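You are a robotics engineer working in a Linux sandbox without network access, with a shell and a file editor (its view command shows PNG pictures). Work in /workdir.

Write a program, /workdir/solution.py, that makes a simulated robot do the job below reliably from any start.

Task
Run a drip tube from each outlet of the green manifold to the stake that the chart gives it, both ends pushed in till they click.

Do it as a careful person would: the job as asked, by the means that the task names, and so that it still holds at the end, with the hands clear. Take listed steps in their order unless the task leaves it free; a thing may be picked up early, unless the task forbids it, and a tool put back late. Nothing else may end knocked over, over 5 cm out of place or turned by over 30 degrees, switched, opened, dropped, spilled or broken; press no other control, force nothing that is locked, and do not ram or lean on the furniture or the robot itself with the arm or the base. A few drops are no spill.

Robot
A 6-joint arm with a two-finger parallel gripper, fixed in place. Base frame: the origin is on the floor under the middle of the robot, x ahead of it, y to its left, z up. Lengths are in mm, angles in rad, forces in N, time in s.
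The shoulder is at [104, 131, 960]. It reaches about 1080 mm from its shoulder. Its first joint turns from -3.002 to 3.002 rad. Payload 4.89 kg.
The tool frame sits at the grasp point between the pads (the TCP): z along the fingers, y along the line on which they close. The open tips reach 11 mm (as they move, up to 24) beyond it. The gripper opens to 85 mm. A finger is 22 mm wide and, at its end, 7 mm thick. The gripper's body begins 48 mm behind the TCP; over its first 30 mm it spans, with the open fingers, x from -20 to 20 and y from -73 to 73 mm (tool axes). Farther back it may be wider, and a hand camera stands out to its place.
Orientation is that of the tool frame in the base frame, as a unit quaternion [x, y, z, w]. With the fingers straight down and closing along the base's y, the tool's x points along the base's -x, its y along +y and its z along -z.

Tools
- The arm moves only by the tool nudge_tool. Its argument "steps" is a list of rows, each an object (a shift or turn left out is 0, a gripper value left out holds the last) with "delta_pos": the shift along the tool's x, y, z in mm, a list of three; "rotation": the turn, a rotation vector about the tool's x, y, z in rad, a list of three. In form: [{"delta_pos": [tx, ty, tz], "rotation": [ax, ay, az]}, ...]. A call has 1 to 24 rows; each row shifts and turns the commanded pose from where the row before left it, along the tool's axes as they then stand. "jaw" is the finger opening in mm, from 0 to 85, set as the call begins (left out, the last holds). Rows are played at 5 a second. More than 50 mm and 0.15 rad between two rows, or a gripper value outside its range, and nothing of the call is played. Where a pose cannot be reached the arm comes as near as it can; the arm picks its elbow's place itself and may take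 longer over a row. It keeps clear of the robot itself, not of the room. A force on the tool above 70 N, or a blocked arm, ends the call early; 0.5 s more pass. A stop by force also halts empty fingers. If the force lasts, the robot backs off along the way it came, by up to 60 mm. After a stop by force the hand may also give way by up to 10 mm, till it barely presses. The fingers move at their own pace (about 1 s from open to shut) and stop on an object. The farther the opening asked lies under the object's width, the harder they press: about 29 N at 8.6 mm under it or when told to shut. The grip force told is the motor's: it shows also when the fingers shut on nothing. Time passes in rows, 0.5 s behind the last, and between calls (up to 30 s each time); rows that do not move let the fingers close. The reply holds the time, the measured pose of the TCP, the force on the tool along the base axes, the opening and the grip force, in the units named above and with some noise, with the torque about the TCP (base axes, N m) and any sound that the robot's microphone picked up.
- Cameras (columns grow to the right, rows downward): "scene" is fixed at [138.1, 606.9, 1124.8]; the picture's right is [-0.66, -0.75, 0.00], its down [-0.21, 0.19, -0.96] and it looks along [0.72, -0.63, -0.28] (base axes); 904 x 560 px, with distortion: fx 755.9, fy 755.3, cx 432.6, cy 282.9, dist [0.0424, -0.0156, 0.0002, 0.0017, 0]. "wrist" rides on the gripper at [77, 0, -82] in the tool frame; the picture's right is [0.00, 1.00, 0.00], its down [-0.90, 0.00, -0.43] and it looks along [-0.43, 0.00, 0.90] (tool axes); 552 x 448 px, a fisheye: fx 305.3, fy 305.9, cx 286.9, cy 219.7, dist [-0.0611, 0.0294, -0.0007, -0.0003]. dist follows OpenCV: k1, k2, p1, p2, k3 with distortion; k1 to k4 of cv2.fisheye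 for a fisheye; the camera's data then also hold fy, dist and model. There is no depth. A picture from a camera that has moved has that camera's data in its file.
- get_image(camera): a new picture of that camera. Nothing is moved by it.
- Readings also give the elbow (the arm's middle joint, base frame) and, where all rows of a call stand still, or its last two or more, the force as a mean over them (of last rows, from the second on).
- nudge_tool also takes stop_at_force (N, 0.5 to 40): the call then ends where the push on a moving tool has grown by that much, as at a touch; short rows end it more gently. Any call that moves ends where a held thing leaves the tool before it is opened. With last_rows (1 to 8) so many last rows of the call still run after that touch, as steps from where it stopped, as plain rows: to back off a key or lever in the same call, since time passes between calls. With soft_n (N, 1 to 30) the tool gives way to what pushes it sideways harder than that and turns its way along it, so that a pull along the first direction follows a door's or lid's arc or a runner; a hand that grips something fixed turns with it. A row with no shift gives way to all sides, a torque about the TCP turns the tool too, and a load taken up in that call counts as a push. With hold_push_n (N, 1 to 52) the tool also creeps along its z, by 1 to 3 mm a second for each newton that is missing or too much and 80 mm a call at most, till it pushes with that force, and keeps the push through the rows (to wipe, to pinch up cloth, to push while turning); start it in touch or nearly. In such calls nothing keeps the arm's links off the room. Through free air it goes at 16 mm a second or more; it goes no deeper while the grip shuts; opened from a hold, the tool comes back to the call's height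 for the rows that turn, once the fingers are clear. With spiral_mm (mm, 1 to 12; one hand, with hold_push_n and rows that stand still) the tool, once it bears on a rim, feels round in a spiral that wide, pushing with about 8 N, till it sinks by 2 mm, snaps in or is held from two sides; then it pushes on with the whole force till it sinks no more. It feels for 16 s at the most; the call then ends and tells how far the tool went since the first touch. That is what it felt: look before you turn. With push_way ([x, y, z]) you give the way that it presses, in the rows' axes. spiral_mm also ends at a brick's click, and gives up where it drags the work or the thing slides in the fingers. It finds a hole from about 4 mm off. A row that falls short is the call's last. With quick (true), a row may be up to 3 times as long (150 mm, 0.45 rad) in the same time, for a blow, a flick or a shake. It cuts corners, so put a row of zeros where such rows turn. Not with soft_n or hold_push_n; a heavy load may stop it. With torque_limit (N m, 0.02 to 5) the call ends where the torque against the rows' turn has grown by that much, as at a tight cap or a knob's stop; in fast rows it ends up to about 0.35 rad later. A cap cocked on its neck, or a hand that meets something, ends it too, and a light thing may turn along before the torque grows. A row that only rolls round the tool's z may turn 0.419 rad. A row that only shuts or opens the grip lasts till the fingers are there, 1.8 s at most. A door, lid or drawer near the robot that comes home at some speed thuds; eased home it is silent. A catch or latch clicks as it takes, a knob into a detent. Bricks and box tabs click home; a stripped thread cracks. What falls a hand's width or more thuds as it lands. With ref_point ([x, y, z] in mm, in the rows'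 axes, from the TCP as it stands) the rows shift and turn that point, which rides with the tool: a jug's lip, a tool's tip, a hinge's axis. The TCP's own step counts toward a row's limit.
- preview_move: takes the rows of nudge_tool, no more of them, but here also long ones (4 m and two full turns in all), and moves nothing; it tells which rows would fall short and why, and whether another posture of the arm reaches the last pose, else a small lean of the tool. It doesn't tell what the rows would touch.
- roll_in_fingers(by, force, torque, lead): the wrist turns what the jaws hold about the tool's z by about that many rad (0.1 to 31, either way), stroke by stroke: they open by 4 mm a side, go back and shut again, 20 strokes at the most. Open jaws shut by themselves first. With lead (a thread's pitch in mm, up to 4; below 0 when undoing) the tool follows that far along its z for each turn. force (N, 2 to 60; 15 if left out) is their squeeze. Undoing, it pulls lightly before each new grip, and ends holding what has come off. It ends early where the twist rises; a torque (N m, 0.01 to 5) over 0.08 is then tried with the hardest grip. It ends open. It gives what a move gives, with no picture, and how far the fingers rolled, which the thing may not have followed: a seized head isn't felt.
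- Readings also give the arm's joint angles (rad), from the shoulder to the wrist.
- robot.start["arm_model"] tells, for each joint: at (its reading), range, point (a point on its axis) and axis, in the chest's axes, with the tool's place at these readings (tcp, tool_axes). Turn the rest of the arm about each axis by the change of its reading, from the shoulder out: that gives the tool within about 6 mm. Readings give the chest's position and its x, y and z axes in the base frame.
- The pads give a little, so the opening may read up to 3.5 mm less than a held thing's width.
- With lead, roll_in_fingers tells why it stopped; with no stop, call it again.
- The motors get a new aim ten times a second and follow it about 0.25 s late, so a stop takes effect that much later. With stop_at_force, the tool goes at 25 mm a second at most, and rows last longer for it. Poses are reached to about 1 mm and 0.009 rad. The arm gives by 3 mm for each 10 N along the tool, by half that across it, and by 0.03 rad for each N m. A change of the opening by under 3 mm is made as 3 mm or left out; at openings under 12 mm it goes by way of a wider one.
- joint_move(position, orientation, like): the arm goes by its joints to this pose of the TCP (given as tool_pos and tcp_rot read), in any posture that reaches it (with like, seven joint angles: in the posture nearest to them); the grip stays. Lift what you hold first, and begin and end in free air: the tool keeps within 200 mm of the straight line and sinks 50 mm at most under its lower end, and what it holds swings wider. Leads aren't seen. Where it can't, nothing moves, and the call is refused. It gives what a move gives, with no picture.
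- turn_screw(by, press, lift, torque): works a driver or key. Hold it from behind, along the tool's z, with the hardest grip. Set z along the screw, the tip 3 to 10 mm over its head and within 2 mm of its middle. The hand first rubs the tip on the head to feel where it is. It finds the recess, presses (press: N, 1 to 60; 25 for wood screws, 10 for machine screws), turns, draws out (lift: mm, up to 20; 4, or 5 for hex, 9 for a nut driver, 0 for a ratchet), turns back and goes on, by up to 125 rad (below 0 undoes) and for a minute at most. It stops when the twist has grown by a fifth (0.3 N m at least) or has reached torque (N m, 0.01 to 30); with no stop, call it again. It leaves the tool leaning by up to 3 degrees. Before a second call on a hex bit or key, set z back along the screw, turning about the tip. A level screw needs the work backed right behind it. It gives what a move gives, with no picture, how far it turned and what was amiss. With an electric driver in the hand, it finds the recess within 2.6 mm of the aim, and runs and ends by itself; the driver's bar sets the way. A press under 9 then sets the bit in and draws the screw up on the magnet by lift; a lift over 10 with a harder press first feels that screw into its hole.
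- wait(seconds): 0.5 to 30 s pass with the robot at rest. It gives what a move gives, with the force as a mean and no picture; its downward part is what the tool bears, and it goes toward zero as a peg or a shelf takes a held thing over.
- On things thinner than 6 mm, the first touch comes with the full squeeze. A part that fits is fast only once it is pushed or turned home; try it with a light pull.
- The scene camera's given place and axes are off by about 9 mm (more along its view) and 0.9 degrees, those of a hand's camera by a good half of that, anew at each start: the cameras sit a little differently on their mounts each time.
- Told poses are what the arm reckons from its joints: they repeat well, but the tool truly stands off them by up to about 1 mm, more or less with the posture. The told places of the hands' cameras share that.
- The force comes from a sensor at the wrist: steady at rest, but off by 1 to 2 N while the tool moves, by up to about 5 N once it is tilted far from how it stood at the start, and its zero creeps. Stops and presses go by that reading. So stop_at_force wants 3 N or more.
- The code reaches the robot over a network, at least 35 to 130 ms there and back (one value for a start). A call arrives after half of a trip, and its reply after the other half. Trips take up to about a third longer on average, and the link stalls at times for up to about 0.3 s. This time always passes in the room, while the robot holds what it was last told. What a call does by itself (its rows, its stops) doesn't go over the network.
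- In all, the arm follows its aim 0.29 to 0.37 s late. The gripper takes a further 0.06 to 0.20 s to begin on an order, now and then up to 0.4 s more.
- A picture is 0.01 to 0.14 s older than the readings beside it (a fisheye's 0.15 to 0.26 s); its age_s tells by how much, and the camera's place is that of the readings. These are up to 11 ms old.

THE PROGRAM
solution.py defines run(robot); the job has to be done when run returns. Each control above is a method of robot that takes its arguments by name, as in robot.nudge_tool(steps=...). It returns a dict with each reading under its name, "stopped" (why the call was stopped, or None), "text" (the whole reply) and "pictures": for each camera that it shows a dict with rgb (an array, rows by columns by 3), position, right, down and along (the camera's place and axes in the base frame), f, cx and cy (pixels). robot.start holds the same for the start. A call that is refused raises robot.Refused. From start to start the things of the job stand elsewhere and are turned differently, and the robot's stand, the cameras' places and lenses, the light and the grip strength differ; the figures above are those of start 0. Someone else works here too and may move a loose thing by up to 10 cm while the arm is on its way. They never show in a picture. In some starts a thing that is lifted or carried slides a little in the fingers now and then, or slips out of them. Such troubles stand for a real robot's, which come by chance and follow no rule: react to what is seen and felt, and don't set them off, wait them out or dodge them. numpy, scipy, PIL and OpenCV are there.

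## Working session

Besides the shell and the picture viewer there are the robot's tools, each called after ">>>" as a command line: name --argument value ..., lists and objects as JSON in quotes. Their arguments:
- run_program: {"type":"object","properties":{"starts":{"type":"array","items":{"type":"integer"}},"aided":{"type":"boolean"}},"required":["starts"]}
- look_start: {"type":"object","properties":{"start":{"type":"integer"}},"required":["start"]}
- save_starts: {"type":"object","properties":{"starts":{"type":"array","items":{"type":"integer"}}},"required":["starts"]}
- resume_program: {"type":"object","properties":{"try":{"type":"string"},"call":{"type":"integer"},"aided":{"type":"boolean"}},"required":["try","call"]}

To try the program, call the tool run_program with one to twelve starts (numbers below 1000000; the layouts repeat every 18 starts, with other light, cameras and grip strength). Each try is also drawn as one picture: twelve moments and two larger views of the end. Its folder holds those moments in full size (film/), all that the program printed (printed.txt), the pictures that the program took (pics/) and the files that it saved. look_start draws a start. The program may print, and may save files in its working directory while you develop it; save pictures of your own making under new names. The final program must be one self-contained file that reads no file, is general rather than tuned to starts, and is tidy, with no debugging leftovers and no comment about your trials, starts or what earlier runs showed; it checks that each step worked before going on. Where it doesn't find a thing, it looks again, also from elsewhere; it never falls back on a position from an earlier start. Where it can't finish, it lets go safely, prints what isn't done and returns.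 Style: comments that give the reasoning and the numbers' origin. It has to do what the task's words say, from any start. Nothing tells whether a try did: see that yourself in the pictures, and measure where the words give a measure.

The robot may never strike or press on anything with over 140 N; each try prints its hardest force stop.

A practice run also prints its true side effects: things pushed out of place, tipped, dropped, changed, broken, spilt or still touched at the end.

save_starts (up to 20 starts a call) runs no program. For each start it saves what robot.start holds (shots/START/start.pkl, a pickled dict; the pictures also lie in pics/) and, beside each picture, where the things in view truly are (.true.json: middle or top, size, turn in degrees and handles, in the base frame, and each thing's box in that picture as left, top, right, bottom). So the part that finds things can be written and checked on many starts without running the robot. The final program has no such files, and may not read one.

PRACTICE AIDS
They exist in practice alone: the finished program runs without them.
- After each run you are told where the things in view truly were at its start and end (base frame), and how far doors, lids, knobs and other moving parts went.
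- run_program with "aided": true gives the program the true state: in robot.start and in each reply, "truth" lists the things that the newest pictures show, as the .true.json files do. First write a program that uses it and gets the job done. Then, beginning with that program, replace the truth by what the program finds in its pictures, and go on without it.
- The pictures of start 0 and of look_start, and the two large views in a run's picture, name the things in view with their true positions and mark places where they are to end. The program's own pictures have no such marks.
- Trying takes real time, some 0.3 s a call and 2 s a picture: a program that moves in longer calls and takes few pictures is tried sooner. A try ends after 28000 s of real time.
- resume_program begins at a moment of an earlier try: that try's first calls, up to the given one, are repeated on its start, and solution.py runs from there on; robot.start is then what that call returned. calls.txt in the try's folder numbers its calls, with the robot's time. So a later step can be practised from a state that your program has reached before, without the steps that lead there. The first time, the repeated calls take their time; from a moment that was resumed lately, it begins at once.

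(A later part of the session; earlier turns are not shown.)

View /tmp/m0.png

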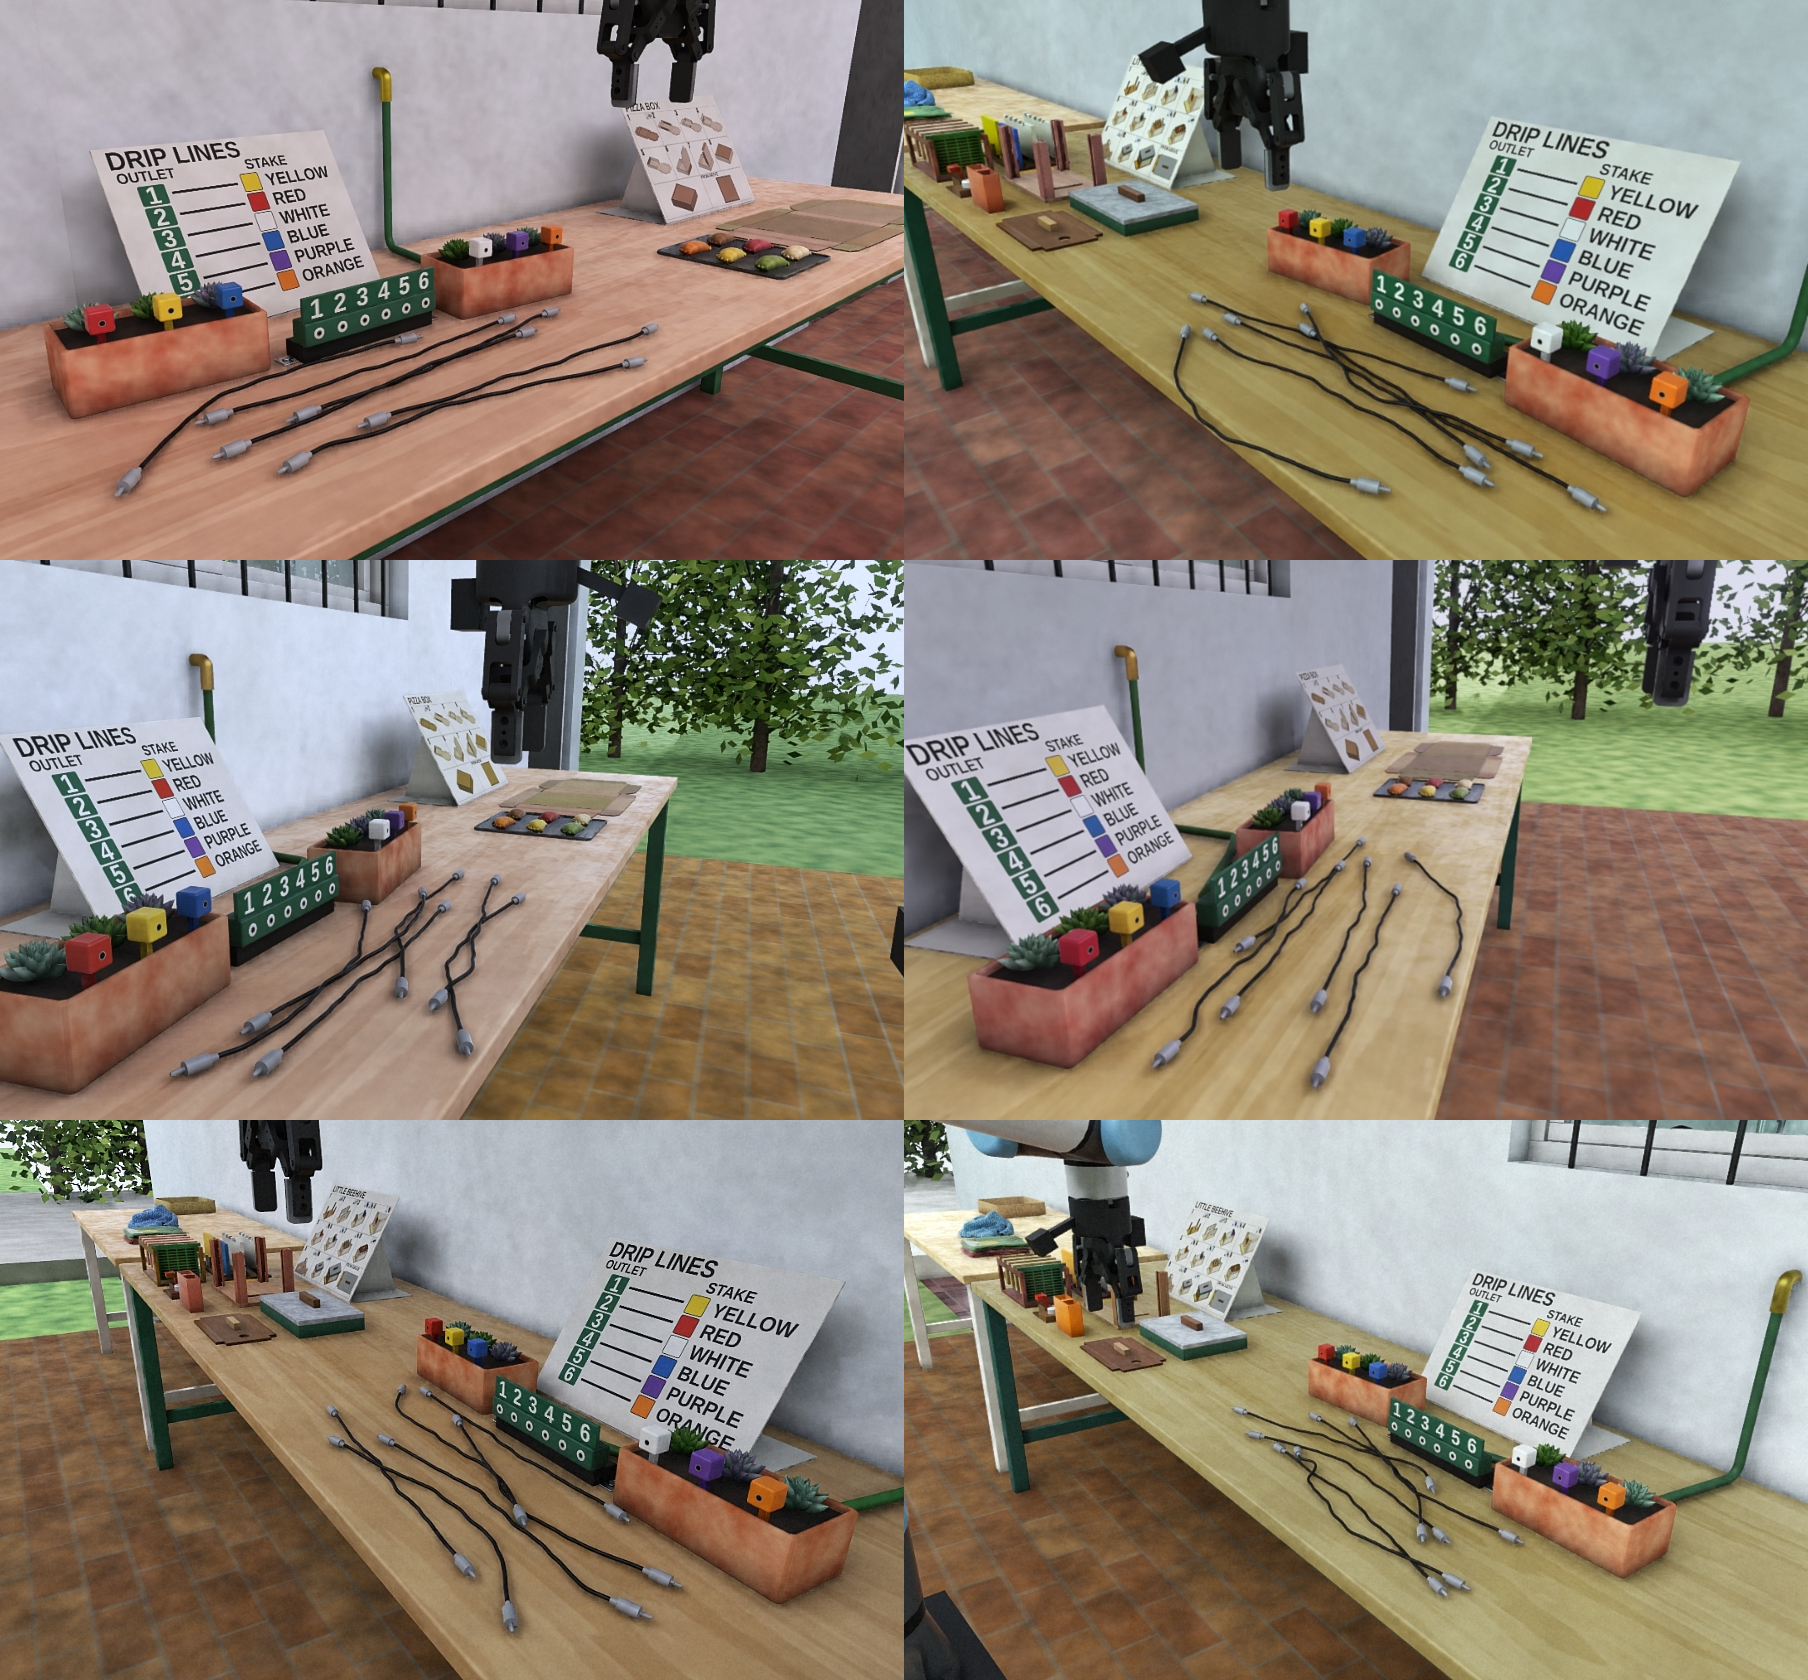

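View /tmp/m1.png

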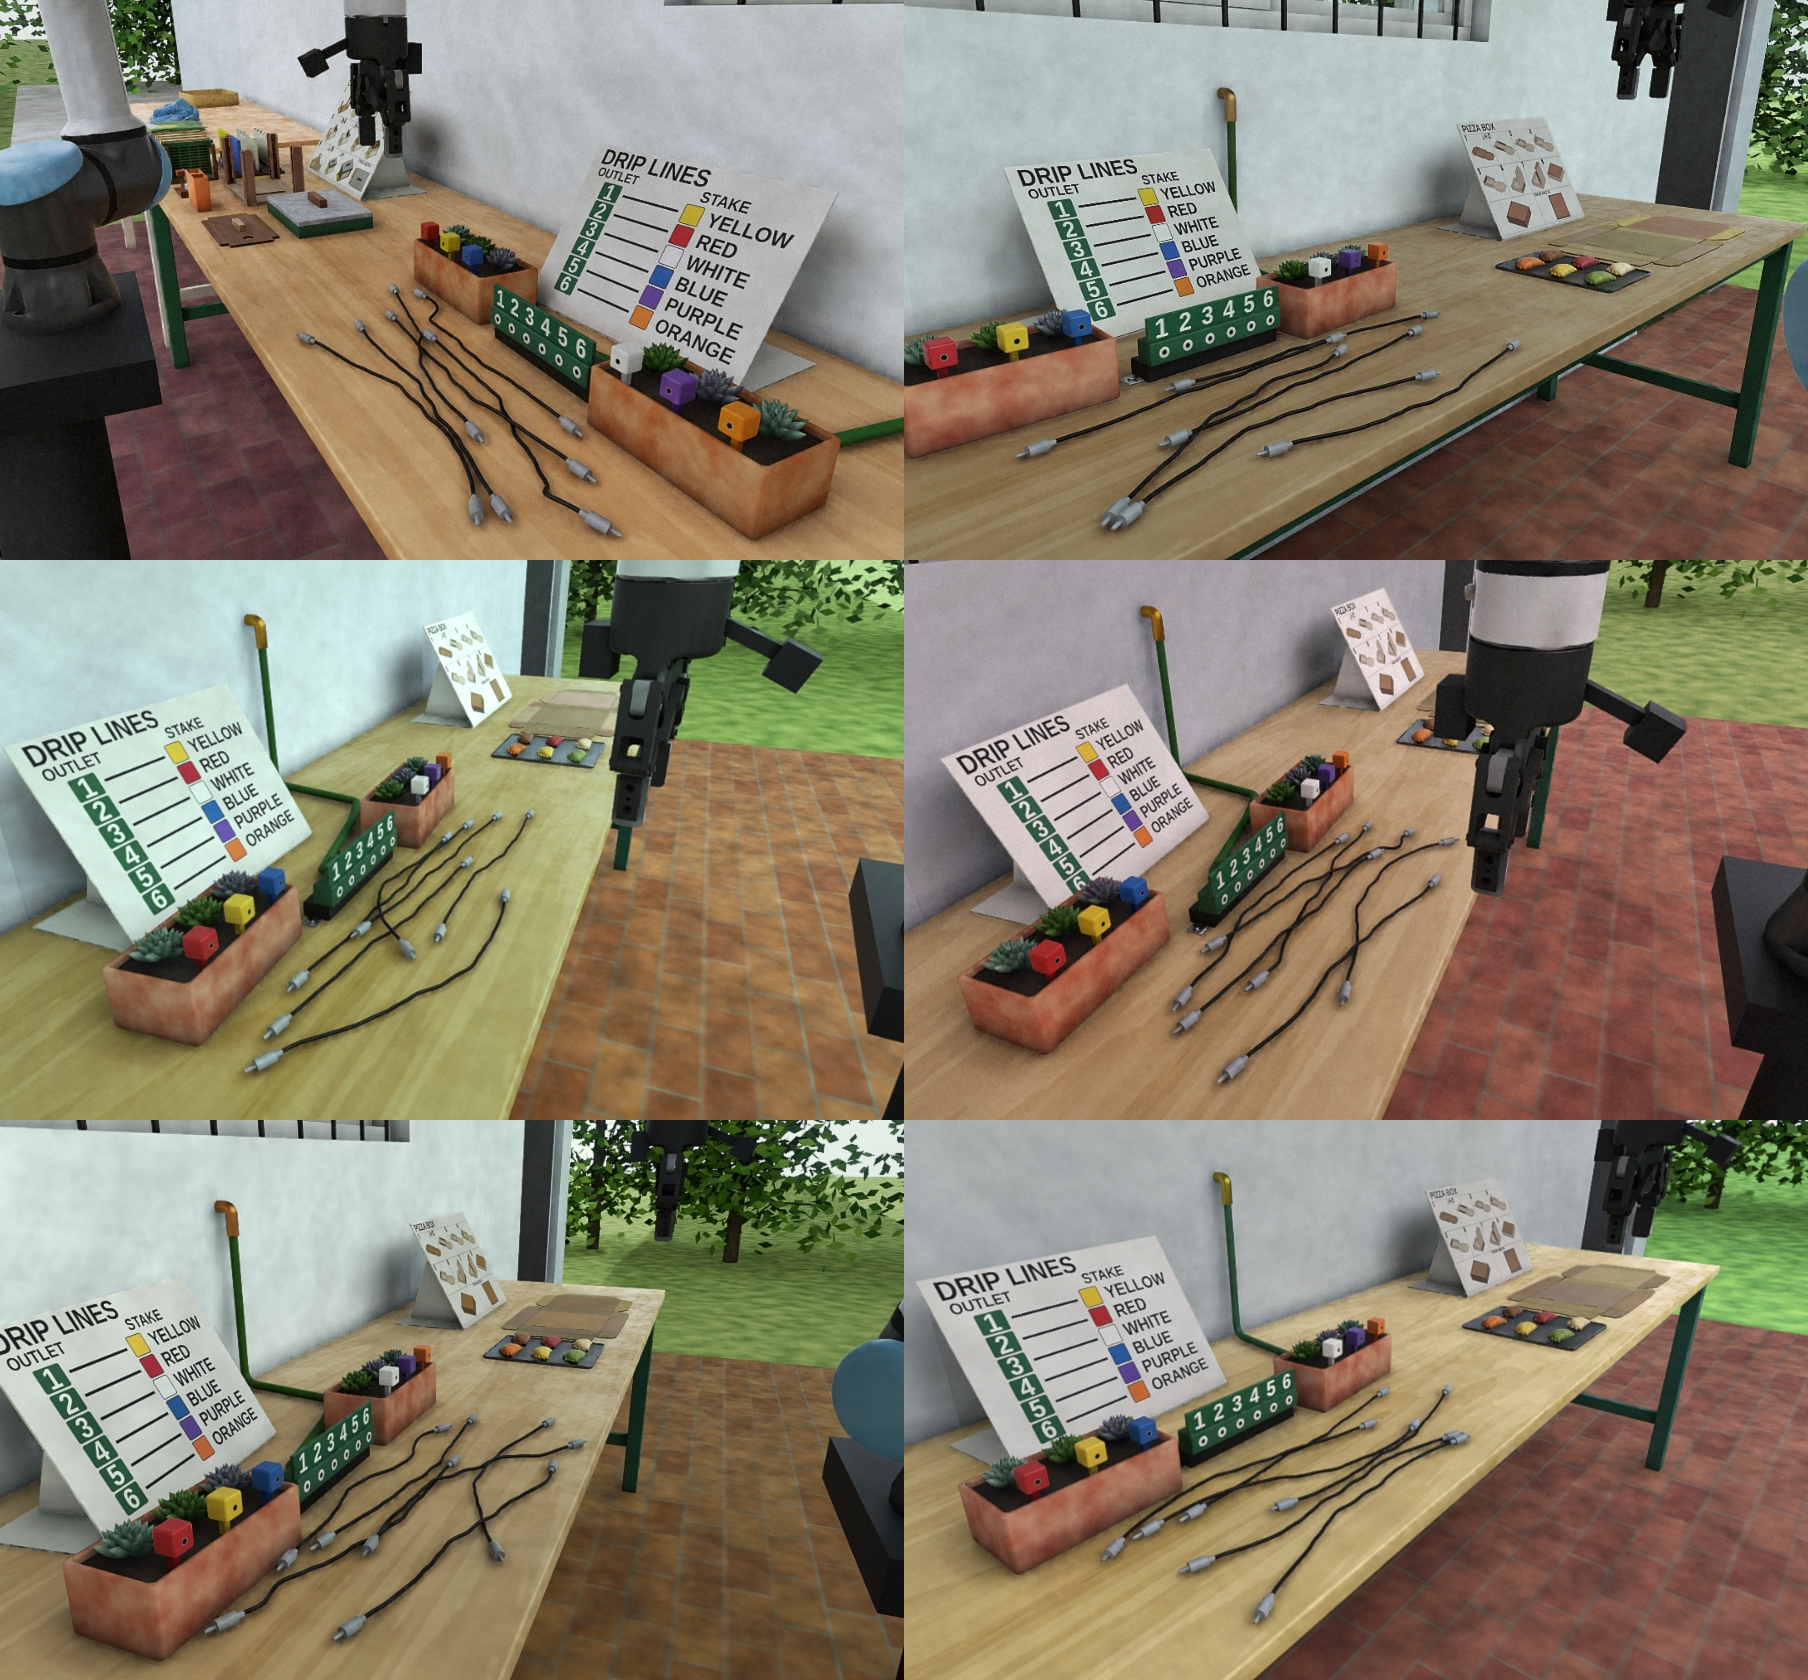

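View /tmp/m2.png

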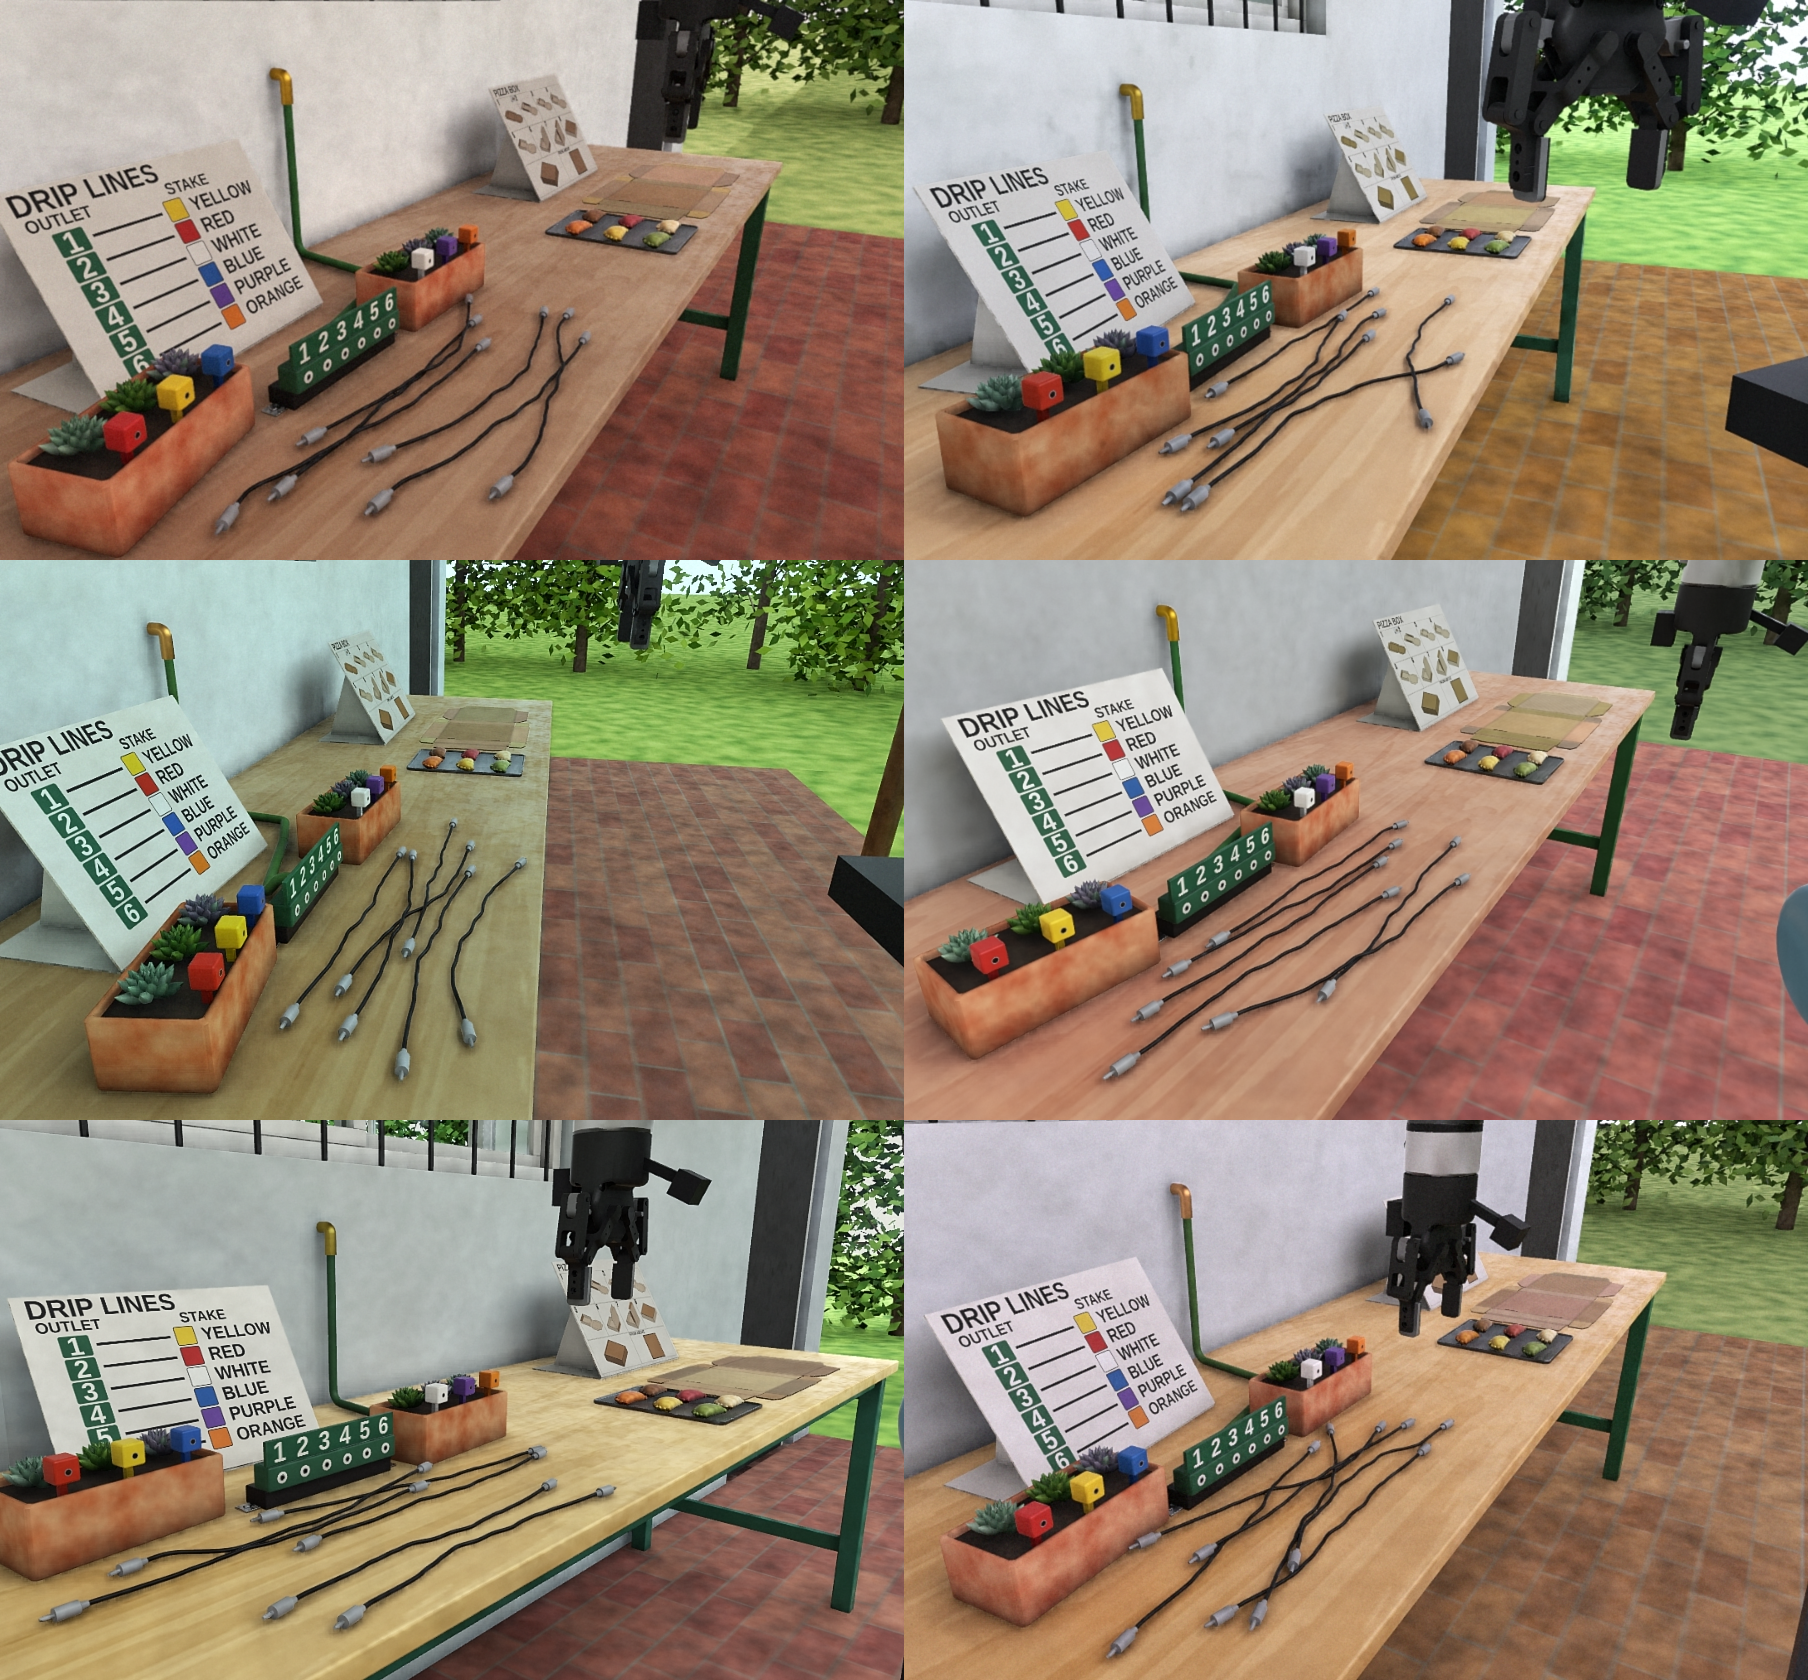

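```bash
cd /workdir; python3 -c "
from PIL import Image
M=Image.new('RGB',(368*5,299*4))
for j in range(18):
    im=Image.open(f'/workdir/shots/{j}/pics/000_wrist.png').resize((368,299),Image.LANCZOS)
    M.paste(im,((j%5)*368,(j//5)*299))
M.save(f'/tmp/w.png')
import json,numpy as np
for i in range(18):
    T=json.load(open(f'shots/{i}/pics/000_scene.true.json'))['things']+json.load(open(f'shots/{i}/pics/000_wrist.true.json'))['things']
    print(i,set(t['name'] for t in T))
    c=np.array(sorted(set(tuple(t['centre']) for t in T if t['name']=='tube connector')))
    print('  ',len(c),c.min(0),c.max(0),set(tuple(t['size']) for t in T if t['name']=='tube connector'), 'r',np.hypot(c[:,0]-60,c[:,1]).min().round(),np.hypot(c[:,0]-60,c[:,1]).max().round())
"; python3 -c "import matplotlib" ; python3 -c "import torch"; python3 -c "import mujoco"; python3 -c "import sklearn"; python3 -c "import skimage"; which gcc g++ cc; python3 --version
```

```text
0 {'drip tube', 'tube connector'}
   10 [ 643. -278.  743.] [888. 421. 743.] {(13.0, 13.0, 42.0)} r 605.0 831.0
1 {'drip tube', 'tube connector'}
   10 [ 635. -249.  738.] [862. 413. 744.] {(13.0, 13.0, 42.0)} r 599.0 802.0
2 {'drip tube', 'tube connector'}
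   10 [ 574. -374.  737.] [768. 252. 737.] {(13.0, 13.0, 42.0)} r 539.0 774.0
3 {'drip tube', 'tube connector'}
   10 [ 608. -373.  746.] [874. 322. 746.] {(13.0, 13.0, 42.0)} r 560.0 869.0
4 {'drip tube', 'tube connector'}
   10 [ 673. -275.  740.] [907. 322. 740.] {(13.0, 13.0, 42.0)} r 636.0 906.0
5 {'drip tube', 'tube connector'}
   10 [ 651. -190.  746.] [925. 451. 747.] {(13.0, 13.0, 42.0)} r 618.0 906.0
6 {'drip tube', 'tube connector'}
   10 [ 372. -646.  749.] [565. -11. 751.] {(13.0, 13.0, 42.0)} r 340.0 789.0
7 {'drip tube', 'tube connector'}
   10 [ 639. -228.  740.] [845. 424. 740.] {(13.0, 13.0, 42.0)} r 597.0 818.0
8 {'drip tube', 'tube connector'}
   10 [ 617. -279.  748.] [775. 474. 749.] {(13.0, 13.0, 42.0)} r 559.0 809.0
9 {'drip tube', 'tube connector'}
   10 [ 557. -202.  747.] [787. 390. 749.] {(13.0, 13.0, 42.0)} r 501.0 762.0
10 {'drip tube', 'tube connector'}
   10 [ 509. -272.  749.] [767. 379. 749.] {(13.0, 13.0, 42.0)} r 479.0 802.0
11 {'drip tube', 'tube connector'}
   10 [ 612. -273.  739.] [855. 327. 740.] {(13.0, 13.0, 42.0)} r 608.0 824.0
12 {'drip tube', 'tube connector'}
   10 [ 589. -331.  742.] [812. 278. 743.] {(13.0, 13.0, 42.0)} r 543.0 814.0
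13 {'drip tube', 'tube connector'}
   10 [276. 132. 741.] [771. 697. 741.] {(13.0, 13.0, 42.0)} r 481.0 745.0
14 {'drip tube', 'tube connector'}
   10 [ 609. -452.  737.] [826. 221. 737.] {(13.0, 13.0, 42.0)} r 615.0 807.0
15 {'drip tube', 'tube connector'}
   10 [ 612. -433.  746.] [836. 249. 746.] {(13.0, 13.0, 42.0)} r 599.0 838.0
16 {'drip tube', 'tube connector'}
   10 [ 543. -291.  738.] [800. 423. 738.] {(13.0, 13.0, 42.0)} r 519.0 812.0
17 {'drip tube', 'tube connector'}
   10 [ 608. -282.  746.] [820. 366. 746.] {(13.0, 13.0, 42.0)} r 600.0 785.0
Python 3.13.15Traceback (most recent call last):
  File "<string>", line 1, in <module>
    import matplotlib
ModuleNotFoundError: No module named 'matplotlib'
Traceback (most recent call last):
  File "<string>", line 1, in <module>
    import torch
ModuleNotFoundError: No module named 'torch'
Traceback (most recent call last):
  File "<string>", line 1, in <module>
    import sklearn
ModuleNotFoundError: No module named 'sklearn'
Traceback (most recent call last):
  File "<string>", line 1, in <module>
    import skimage
ModuleNotFoundError: No module named 'skimage'
which: no gcc in (/usr/local/sbin:/usr/local/bin:/usr/sbin:/usr/bin:/sbin:/bin)
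which: no g++ in (/usr/local/sbin:/usr/local/bin:/usr/sbin:/usr/bin:/sbin:/bin)
which: no cc in (/usr/local/sbin:/usr/local/bin:/usr/sbin:/usr/bin:/sbin:/bin)
```

View /tmp/w.png

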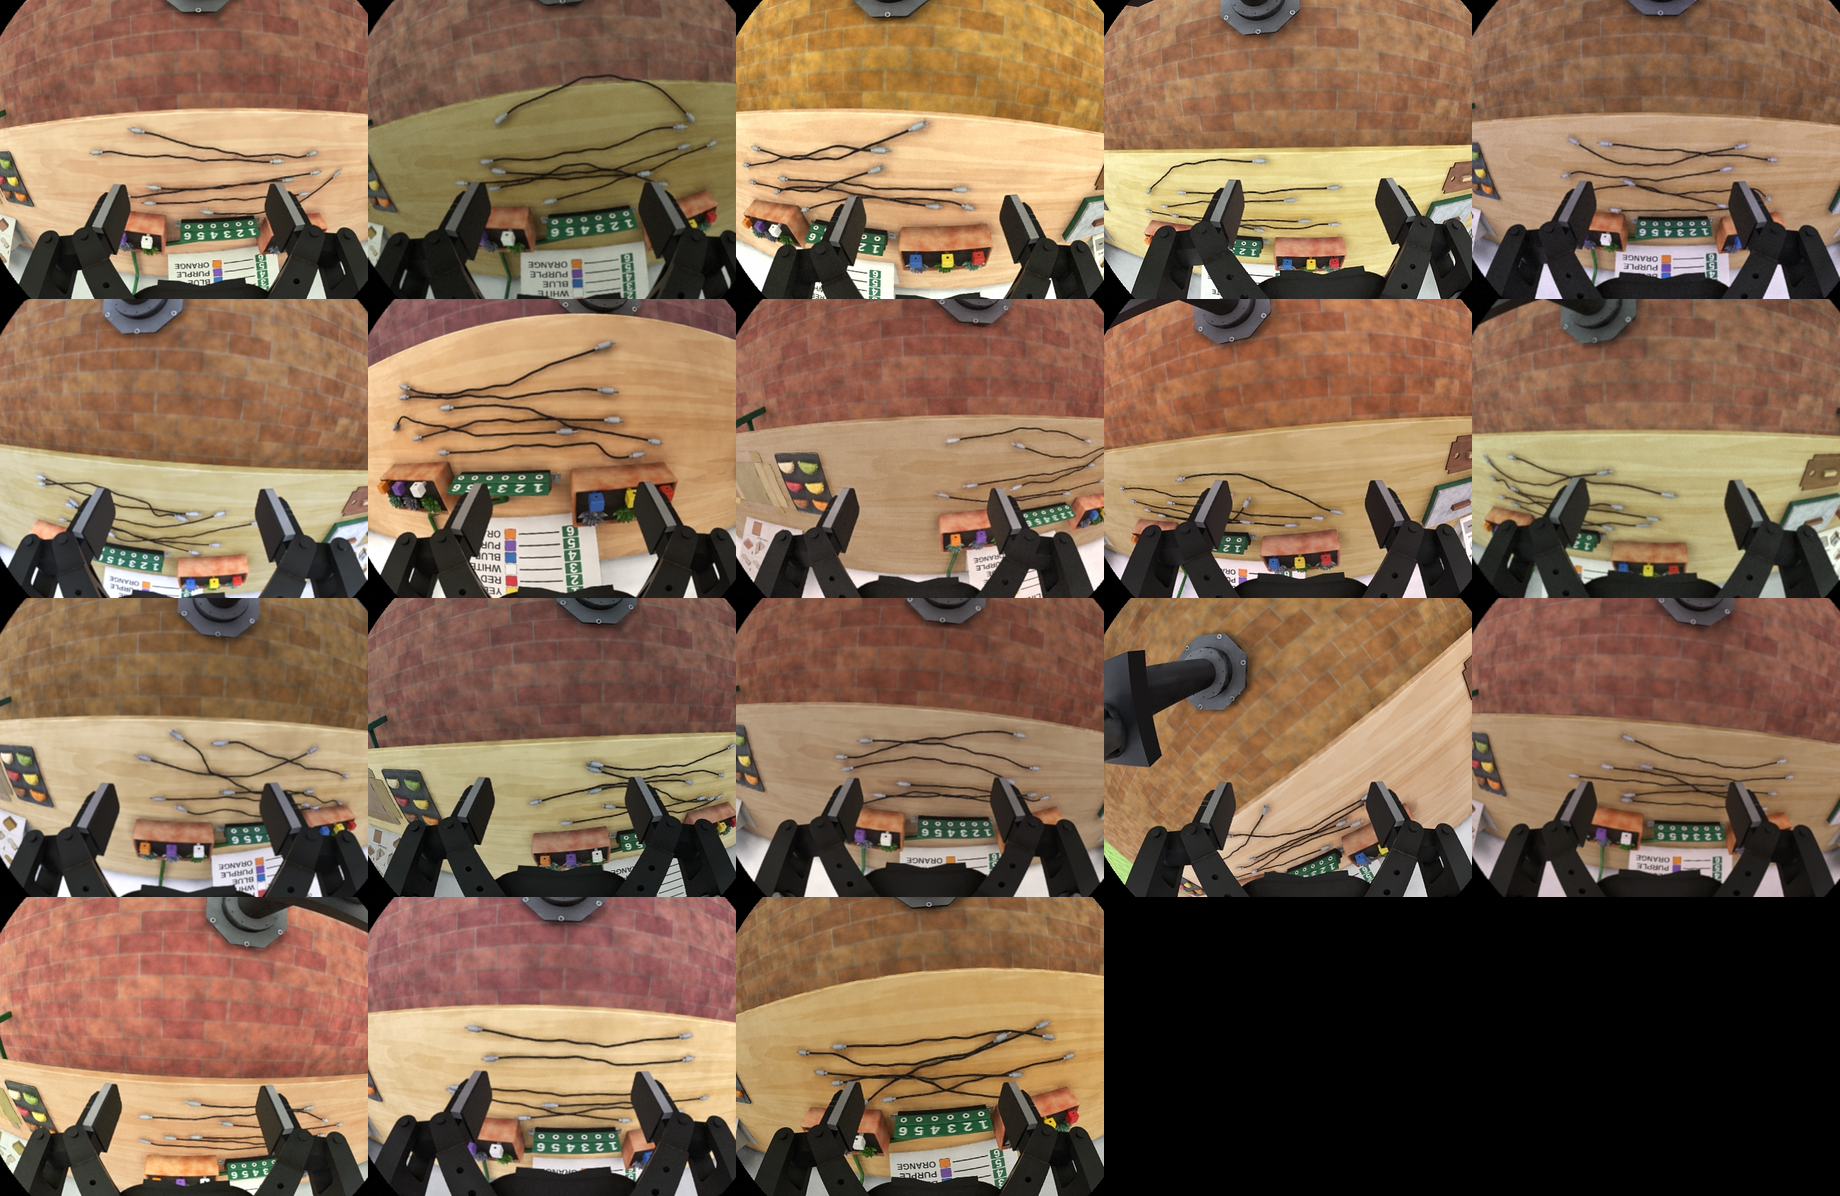

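```bash
mkdir -p /workdir/dev && cd /workdir/dev && cat > geo.py <<'EOF'
import numpy as np, cv2, pickle, json
from scipy.spatial.transform import Rotation as Rot
class Cam:
    def __init__(s,p):
        s.rgb=p.get('rgb'); s.pos=np.array(p['position'],float)
        R=np.array([p['right'],p['down'],p['along']],float).T
        u,_,vt=np.linalg.svd(R); s.R=u@vt
        s.f=np.array([p['f'],p.get('fy',p['f'])]); s.c=np.array([p['cx'],p['cy']]); s.d=np.array(p['dist'],float); s.fish=p['model']=='fisheye'
        s.K=np.array([[s.f[0],0,s.c[0]],[0,s.f[1],s.c[1]],[0,0,1]])
    def project(s,P):
        q=(np.asarray(P,float)-s.pos)@s.R
        if s.fish:
            r=np.hypot(q[...,0],q[...,1])+1e-9; t=np.arctan2(r,q[...,2]); t2=t*t
            td=t*(1+t2*(s.d[0]+t2*(s.d[1]+t2*(s.d[2]+t2*s.d[3]))))
            return q[...,:2]*(td/r)[...,None]*s.f+s.c
        x=q[...,0]/q[...,2]; y=q[...,1]/q[...,2]; r2=x*x+y*y; k1,k2,p1,p2,k3=s.d
        g=1+r2*(k1+r2*(k2+r2*k3))
        return np.stack([x*g+2*p1*x*y+p2*(r2+2*x*x),y*g+p1*(r2+2*y*y)+2*p2*x*y],-1)*s.f+s.c
    def ray(s,uv):
        uv=np.asarray(uv,float); sh=uv.shape[:-1]; p=uv.reshape(-1,1,2)
        n=(cv2.fisheye.undistortPoints(p,s.K,s.d) if s.fish else cv2.undistortPoints(p,s.K,s.d)).reshape(-1,2)
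        d=np.c_[n,np.ones(len(n))]; d/=np.linalg.norm(d,axis=1)[:,None]
        return (d@s.R.T).reshape(sh+(3,))
    def onz(s,uv,z):
        d=s.ray(uv); return s.pos+d*((z-s.pos[2])/d[...,2])[...,None]
def tri(obs):
    A=np.zeros((3,3)); b=np.zeros(3)
    for c,uv in obs:
        d=c.ray(uv); M=np.eye(3)-np.outer(d,d); A+=M; b+=M@c.pos
    return np.linalg.solve(A,b)
def start(i): return pickle.load(open(f'/workdir/shots/{i}/start.pkl','rb'))
EOF
python3 -c "
from geo import *
np.set_printoptions(precision=1,suppress=True)
s=start(0); S=Cam(s['pictures']['scene']); W=Cam(s['pictures']['wrist'])
print(S.project([[706,291,743],[643,-161,743]]),W.project([[706,291,743],[643,-161,743]]))
print(tri([(S,(319,333)),(W,(375,335))]),tri([(S,(426,302)),(W,(280,340))]),tri([(S,(484,250)),(W,(220,358))]))
for uv in [(103,323),(170,310),(233,298),(484,250),(520,243),(555,237)]: print(S.onz(uv,838))
"

```

```text
[[286.2 480.8]
 [624.7 374.8]] [[464.9 232.2]
 [199.1 196.6]]
[886.2 131.5 800.2] [882.2 -39.  805.9] [ 863.8 -131.5  867.2]
[995.9 349.2 838. ]
[991.1 273.6 838. ]
[985.1 195.  838. ]
[ 954.1 -220.2  838. ]
[ 948.8 -298.1  838. ]
[ 939.3 -374.9  838. ]
```

```bash
cd /workdir && cat > solution.py <<'EOF'
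import numpy as np, pickle, time, os
from scipy.spatial.transform import Rotation as Rot, Slerp

def tool_R(heading, tilt):
    h=np.array([np.cos(heading),np.sin(heading),0]); up=np.array([0,0,1.])
    z=h*np.sin(tilt)-up*np.cos(tilt); y=np.cross(up,h); x=np.cross(y,z)
    return np.c_[x,y,z]

def run(robot):
    st={'r':robot.start}
    log=[]
    def rows(p,R):
        p0=np.array(st['r']['tool_pos']); R0=Rot.from_quat(st['r']['tcp_rot'])
        rv=(R0.inv()*Rot.from_matrix(R)).as_rotvec()
        n=int(max(1,np.ceil(np.linalg.norm(p-p0)/45),np.ceil(np.linalg.norm(rv)/0.14)))
        out=[]
        for i in range(n):
            Ri=R0*Rot.from_rotvec(rv*i/n)
            out.append({'delta_pos':Ri.inv().apply((p-p0)/n).tolist(),'rotation':(rv/n).tolist()})
        return out
    def go(p,R,**k):
        p=np.array(p,float)
        t=time.time()
        r=robot.nudge_tool(steps=rows(p,R),**k); st['r']=r
        print('go',p,time.time()-t,list(r.keys()),list(r['pictures'].keys())); print(r['text'])
        return r
    def pic(c='wrist'):
        t=time.time()
        r=robot.get_image(camera=c)
        print('pic',time.time()-t,list(r.keys())); print(r['text'])
        log.append((dict(st['r']),dict(r)))
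    print(os.getcwd(), dir(robot))
    d=np.radians
    go([700,50,1000],tool_R(0,d(10))); pic()
    go([760,50,900],tool_R(0,d(25))); pic()
    go([850,50,800],tool_R(0,d(25))); pic(); pic('scene')
    go([850,50,800],tool_R(0,d(25)),jaw=13); pic()
    go([800,280,880],tool_R(0,d(25)),jaw=85); pic()
    go([800,-200,880],tool_R(0,d(25))); pic()
    go([726,183,830],tool_R(d(90),d(20))); pic()
    go([726,183,780],tool_R(d(90),d(20)),jaw=30); pic(); pic('scene')
    pickle.dump(log,open('log.pkl','wb'))
EOF
```

```text
(no output)
```

>>> run_program --starts '[0]' --aided true

```text
start 0: the program ran to its end; ended at 16 s after 18 calls; force stops 0; side effects: none; picture: runs/002_start0/film.png
truly, at the start (base frame, mm): drip tube middle [715.0, -48.0, 739.0]; tube connector middle [726.0, 183.0, 743.0], turned 9.0 degrees; tube connector middle [700.0, -278.0, 743.0], turned -180.0 degrees; drip tube middle [694.0, 64.0, 739.0]; tube connector middle [706.0, 291.0, 743.0], turned -167.0 degrees; tube connector middle [643.0, -161.0, 743.0], turned -13.0 degrees; drip tube middle [807.0, 2.0, 743.0]; tube connector middle [787.0, 232.0, 743.0], turned -166.0 degrees; tube connector middle [836.0, -226.0, 743.0], turned -2.0 degrees; drip tube middle [880.0, 228.0, 739.0]; tube connector middle [776.0, 421.0, 743.0], turned -145.0 degrees; tube connector middle [888.0, 5.0, 743.0], turned -9.0 degrees; drip tube middle [794.0, 95.0, 739.0]; tube connector middle [768.0, 325.0, 743.0], turned 19.0 degrees; tube connector middle [801.0, -135.0, 743.0], turned 131.0 degrees; drip tube middle [849.0, 76.0, 739.0]
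truly, at the end (base frame, mm): drip tube middle [715.0, -48.0, 739.0]; tube connector middle [726.0, 183.0, 743.0], turned 9.0 degrees; tube connector middle [700.0, -278.0, 743.0], turned -180.0 degrees; drip tube middle [694.0, 64.0, 739.0]; tube connector middle [706.0, 291.0, 743.0], turned -167.0 degrees; tube connector middle [643.0, -161.0, 743.0], turned -13.0 degrees; drip tube middle [807.0, 2.0, 743.0]; tube connector middle [787.0, 232.0, 743.0], turned -166.0 degrees; tube connector middle [836.0, -226.0, 743.0], turned -2.0 degrees; drip tube middle [880.0, 228.0, 739.0]; tube connector middle [776.0, 421.0, 743.0], turned -145.0 degrees; drip tube middle [794.0, 95.0, 739.0]; tube connector middle [768.0, 325.0, 743.0], turned 19.0 degrees; tube connector middle [801.0, -135.0, 743.0], turned 131.0 degrees; drip tube middle [849.0, 76.0, 739.0]; tube connector middle [844.0, 307.0, 743.0], turned 151.0 degrees
', 'taken', 'truth', 'pictures']
taken
go [ 800. -200.  880.] 2.1042520999908447 ['stopped', 'text', 'time', 'tool_pos', 'tcp_rot', 'contact_force', 'wrist_torque', 'opening', 'grip_force', 'joint angles', 'elbow', "joints allow a turn about the tool's z of", 'chest position', 'chest axes', 'truth', 'pictures'] []
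time: 10.8
tool_pos: [798.3, -201.0, 879.4]
tcp_rot: [0.001, 0.977, 0.001, 0.213]
contact_force: [-0.7, -1.5, -1.3]
wrist_torque: [0.16, -0.16, 0.06]
opening: 85.3
grip_force: 0.1
joint angles: [-0.508, 0.634, 0.0, 1.595, 2.611, 1.365, -0.466]
elbow: [283.1, -116.3, 1301.8]
joints allow a turn about the tool's z of: [3.491, -2.443]
chest position: [-0.0, -0.2, 959.9]
chest axes: [[1.0, -0.0001, -0.0001], [0.0001, 1.0, 0.0001], [0.0001, -0.0001, 1.0]]
pic 1.1796271800994873 ['stopped', 'text', 'taken', 'truth', 'pictures']
taken
go [726. 183. 830.] 2.178072690963745 ['stopped', 'text', 'time', 'tool_pos', 'tcp_rot', 'contact_force', 'wrist_torque', 'opening', 'grip_force', 'joint angles', 'elbow', "joints allow a turn about the tool's z of", 'chest position', 'chest axes', 'truth', 'pictures'] []
time: 14.0
tool_pos: [727.0, 184.1, 829.0]
tcp_rot: [-0.696, 0.697, 0.122, 0.122]
contact_force: [-1.1, -0.9, 1.0]
wrist_torque: [0.09, -0.14, -0.08]
opening: 85.3
grip_force: 0.0
joint angles: [-0.049, 0.639, 0.0, 1.6, 2.222, 1.225, -1.62]
elbow: [313.1, -5.1, 1301.1]
joints allow a turn about the tool's z of: [4.538, -1.396]
chest position: [-0.1, -0.1, 959.9]
chest axes: [[1.0, 0.0001, 0.0], [-0.0001, 1.0, 0.0], [0.0, 0.0, 1.0]]
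pic 1.0956063270568848 ['stopped', 'text', 'taken', 'truth', 'pictures']
taken
go [726. 183. 780.] 1.1630611419677734 ['stopped', 'text', 'time', 'tool_pos', 'tcp_rot', 'contact_force', 'wrist_torque', 'opening', 'grip_force', 'joint angles', 'elbow', "joints allow a turn about the tool's z of", 'chest position', 'chest axes', 'truth', 'pictures'] []
time: 15.7
tool_pos: [725.9, 183.2, 780.2]
tcp_rot: [-0.696, 0.696, 0.123, 0.125]
contact_force: [-1.6, -0.8, 1.0]
wrist_torque: [0.07, -0.2, -0.11]
opening: 30.7
grip_force: 0.1
joint angles: [-0.052, 0.712, 0.0, 1.63, 2.327, 1.218, -1.625]
elbow: [337.0, -7.9, 1282.0]
joints allow a turn about the tool's z of: [4.538, -1.396]
chest position: [-0.1, -0.1, 959.9]
chest axes: [[1.0, 0.0, 0.0], [0.0, 1.0, 0.0], [0.0, 0.0, 1.0]]
pic 0.8564753532409668 ['stopped', 'text', 'taken', 'truth', 'pictures']
taken
pic 1.0466797351837158 ['stopped', 'text', 'taken', 'truth', 'pictures']
taken
```

```bash
cd /workdir; ls -R runs/002_start0; head -30 runs/002_start0/printed.txt | cut -c1-600; grep -E "^go|^pic|^time|tool_pos|tcp_rot" runs/002_start0/printed.txt | cut -c1-50; cat runs/002_start0/calls.txt | cut -c1-200; python3 -c "
import pickle,numpy as np,cv2
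L=pickle.load(open('runs/002_start0/log.pkl','rb'))
ims=[b['pictures']['wrist']['rgb'][::-1,::-1] for a,b in L if 'wrist' in b['pictures']]
ims.append(ims[0]*0)
M=np.vstack([np.hstack(ims[i*3:i*3+3]) for i in range(3)])
cv2.imwrite('/tmp/a.png',M[...,::-1])
"
```

```text
runs/002_start0:
calls.txt
film
film.png
log.pkl
pics
printed.txt
solution.py

runs/002_start0/film:
00_0s.png
01_0s.png
02_4s.png
03_4s.png
04_11s.png
05_11s.png
06_16s.png
07_16s.png
08_16s.png
09_16s.png
10_16s.png
11_16s.png

runs/002_start0/pics:
000_scene.json
000_scene.png
000_wrist.json
000_wrist.png
002_wrist.json
002_wrist.png
004_wrist.json
004_wrist.png
006_wrist.json
006_wrist.png
007_scene.json
007_scene.png
009_wrist.json
009_wrist.png
011_wrist.json
011_wrist.png
014_wrist.json
014_wrist.png
016_wrist.json
016_wrist.png
018_wrist.json
018_wrist.png
020_scene.json
020_scene.png
/workdir/runs/002_start0 ['Refused', '__class__', '__copy__', '__deepcopy__', '__delattr__', '__dict__', '__dir__', '__doc__', '__eq__', '__firstlineno__', '__format__', '__ge__', '__getattr__', '__getattribute__', '__getstate__', '__gt__', '__hash__', '__init__', '__init_subclass__', '__le__', '__lt__', '__module__', '__ne__', '__new__', '__reduce__', '__reduce_ex__', '__repr__', '__setattr__', '__sizeof__', '__static_attributes__', '__str__', '__subclasshook__', '__weakref__', '_answer', '_n', 'start']
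go [ 700.   50. 1000.] 1.0637071132659912 ['stopped', 'text', 'time', 'tool_pos', 'tcp_rot', 'contact_force', 'wrist_torque', 'opening', 'grip_force', 'joint angles', 'elbow', "joints allow a turn about the tool's z of", 'chest position', 'chest axes', 'truth', 'pictures'] []
time: 1.4
tool_pos: [699.7, 50.1, 1000.4]
tcp_rot: [0.001, 0.996, -0.002, 0.085]
contact_force: [-0.6, -0.3, 0.0]
wrist_torque: [0.03, -0.11, 0.01]
opening: 85.3
grip_force: 0.1
joint angles: [-0.14, 0.293, 0.0, 1.655, 2.115, 1.552, -0.136]
elbow: [182.9, -9.9, 1366.8]
joints allow a turn about the tool's z of: [3.142, -2.793]
chest position: [-0.1, -0.1, 959.9]
chest axes: [[1.0, 0.0, 0.0], [0.0, 1.0, 0.0], [0.0, 0.0, 1.0]]
pic 1.0139946937561035 ['stopped', 'text', 'taken', 'truth', 'pictures']
taken
go [760.  50. 900.] 0.9423456192016602 ['stopped', 'text', 'time', 'tool_pos', 'tcp_rot', 'contact_force', 'wrist_torque', 'opening', 'grip_force', 'joint angles', 'elbow', "joints allow a turn about the tool's z of", 'chest position', 'chest axes', 'truth', 'pictures'] []
time: 2.9
tool_pos: [760.7, 50.0, 899.8]
tcp_rot: [0.001, 0.976, 0.0, 0.216]
contact_force: [-0.3, -1.1, -1.3]
wrist_torque: [0.13, -0.13, 0.04]
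opening: 85.3
grip_force: 0.1
joint angles: [-0.141, 0.489, 0.0, 1.801, 2.723, 1.511, -0.127]
elbow: [258.2, -20.9, 1335.1]
joints allow a turn about the tool's z of: [3.142, -2.793]
chest position: [-0.1, -0.1, 959.9]
chest axes: [[1.0, 0.0, 0.0], [0.0, 1.0, 0.0], [0.0, 0.0, 1.0]]
pic 0.9582383632659912 ['stopped', 'text', 'taken', 'truth', 'pictures']
go [ 700.   50. 1000.] 1.0637071132659912 ['stoppe
time: 1.4
tool_pos: [699.7, 50.1, 1000.4]
tcp_rot: [0.001, 0.996, -0.002, 0.085]
pic 1.0139946937561035 ['stopped', 'text', 'taken'
go [760.  50. 900.] 0.9423456192016602 ['stopped',
time: 2.9
tool_pos: [760.7, 50.0, 899.8]
tcp_rot: [0.001, 0.976, 0.0, 0.216]
pic 0.9582383632659912 ['stopped', 'text', 'taken'
go [850.  50. 800.] 0.9600763320922852 ['stopped',
time: 4.2
tool_pos: [850.5, 51.3, 800.5]
tcp_rot: [0.0, 0.976, 0.0, 0.216]
pic 1.0030078887939453 ['stopped', 'text', 'taken'
pic 0.8316385746002197 ['stopped', 'text', 'taken'
go [850.  50. 800.] 1.1657981872558594 ['stopped',
time: 5.8
tool_pos: [850.0, 49.8, 799.9]
tcp_rot: [-0.001, 0.976, 0.003, 0.219]
pic 0.8681869506835938 ['stopped', 'text', 'taken'
go [800. 280. 880.] 1.5933821201324463 ['stopped',
time: 7.8
tool_pos: [799.5, 279.6, 880.1]
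tcp_rot: [-0.002, 0.976, 0.0, 0.218]
pic 0.9021685123443604 ['stopped', 'text', 'taken'
go [ 800. -200.  880.] 2.1042520999908447 ['stoppe
time: 10.8
tool_pos: [798.3, -201.0, 879.4]
tcp_rot: [0.001, 0.977, 0.001, 0.213]
pic 1.1796271800994873 ['stopped', 'text', 'taken'
go [726. 183. 830.] 2.178072690963745 ['stopped', 
time: 14.0
tool_pos: [727.0, 184.1, 829.0]
tcp_rot: [-0.696, 0.697, 0.122, 0.122]
pic 1.0956063270568848 ['stopped', 'text', 'taken'
go [726. 183. 780.] 1.1630611419677734 ['stopped',
time: 15.7
tool_pos: [725.9, 183.2, 780.2]
tcp_rot: [-0.696, 0.696, 0.123, 0.125]
pic 0.8564753532409668 ['stopped', 'text', 'taken'
pic 1.0466797351837158 ['stopped', 'text', 'taken'
1 1.4 s nudge_tool
2 1.6 s get_image
3 2.9 s nudge_tool
4 3.0 s get_image
5 4.2 s nudge_tool
6 4.3 s get_image
7 4.4 s get_image
8 5.8 s nudge_tool
9 5.9 s get_image
10 7.8 s nudge_tool
11 7.9 s get_image
12 10.8 s nudge_tool
13 10.8 s get_image
14 14.0 s nudge_tool
15 14.1 s get_image
16 15.7 s nudge_tool
17 15.8 s get_image
18 15.8 s get_image
```

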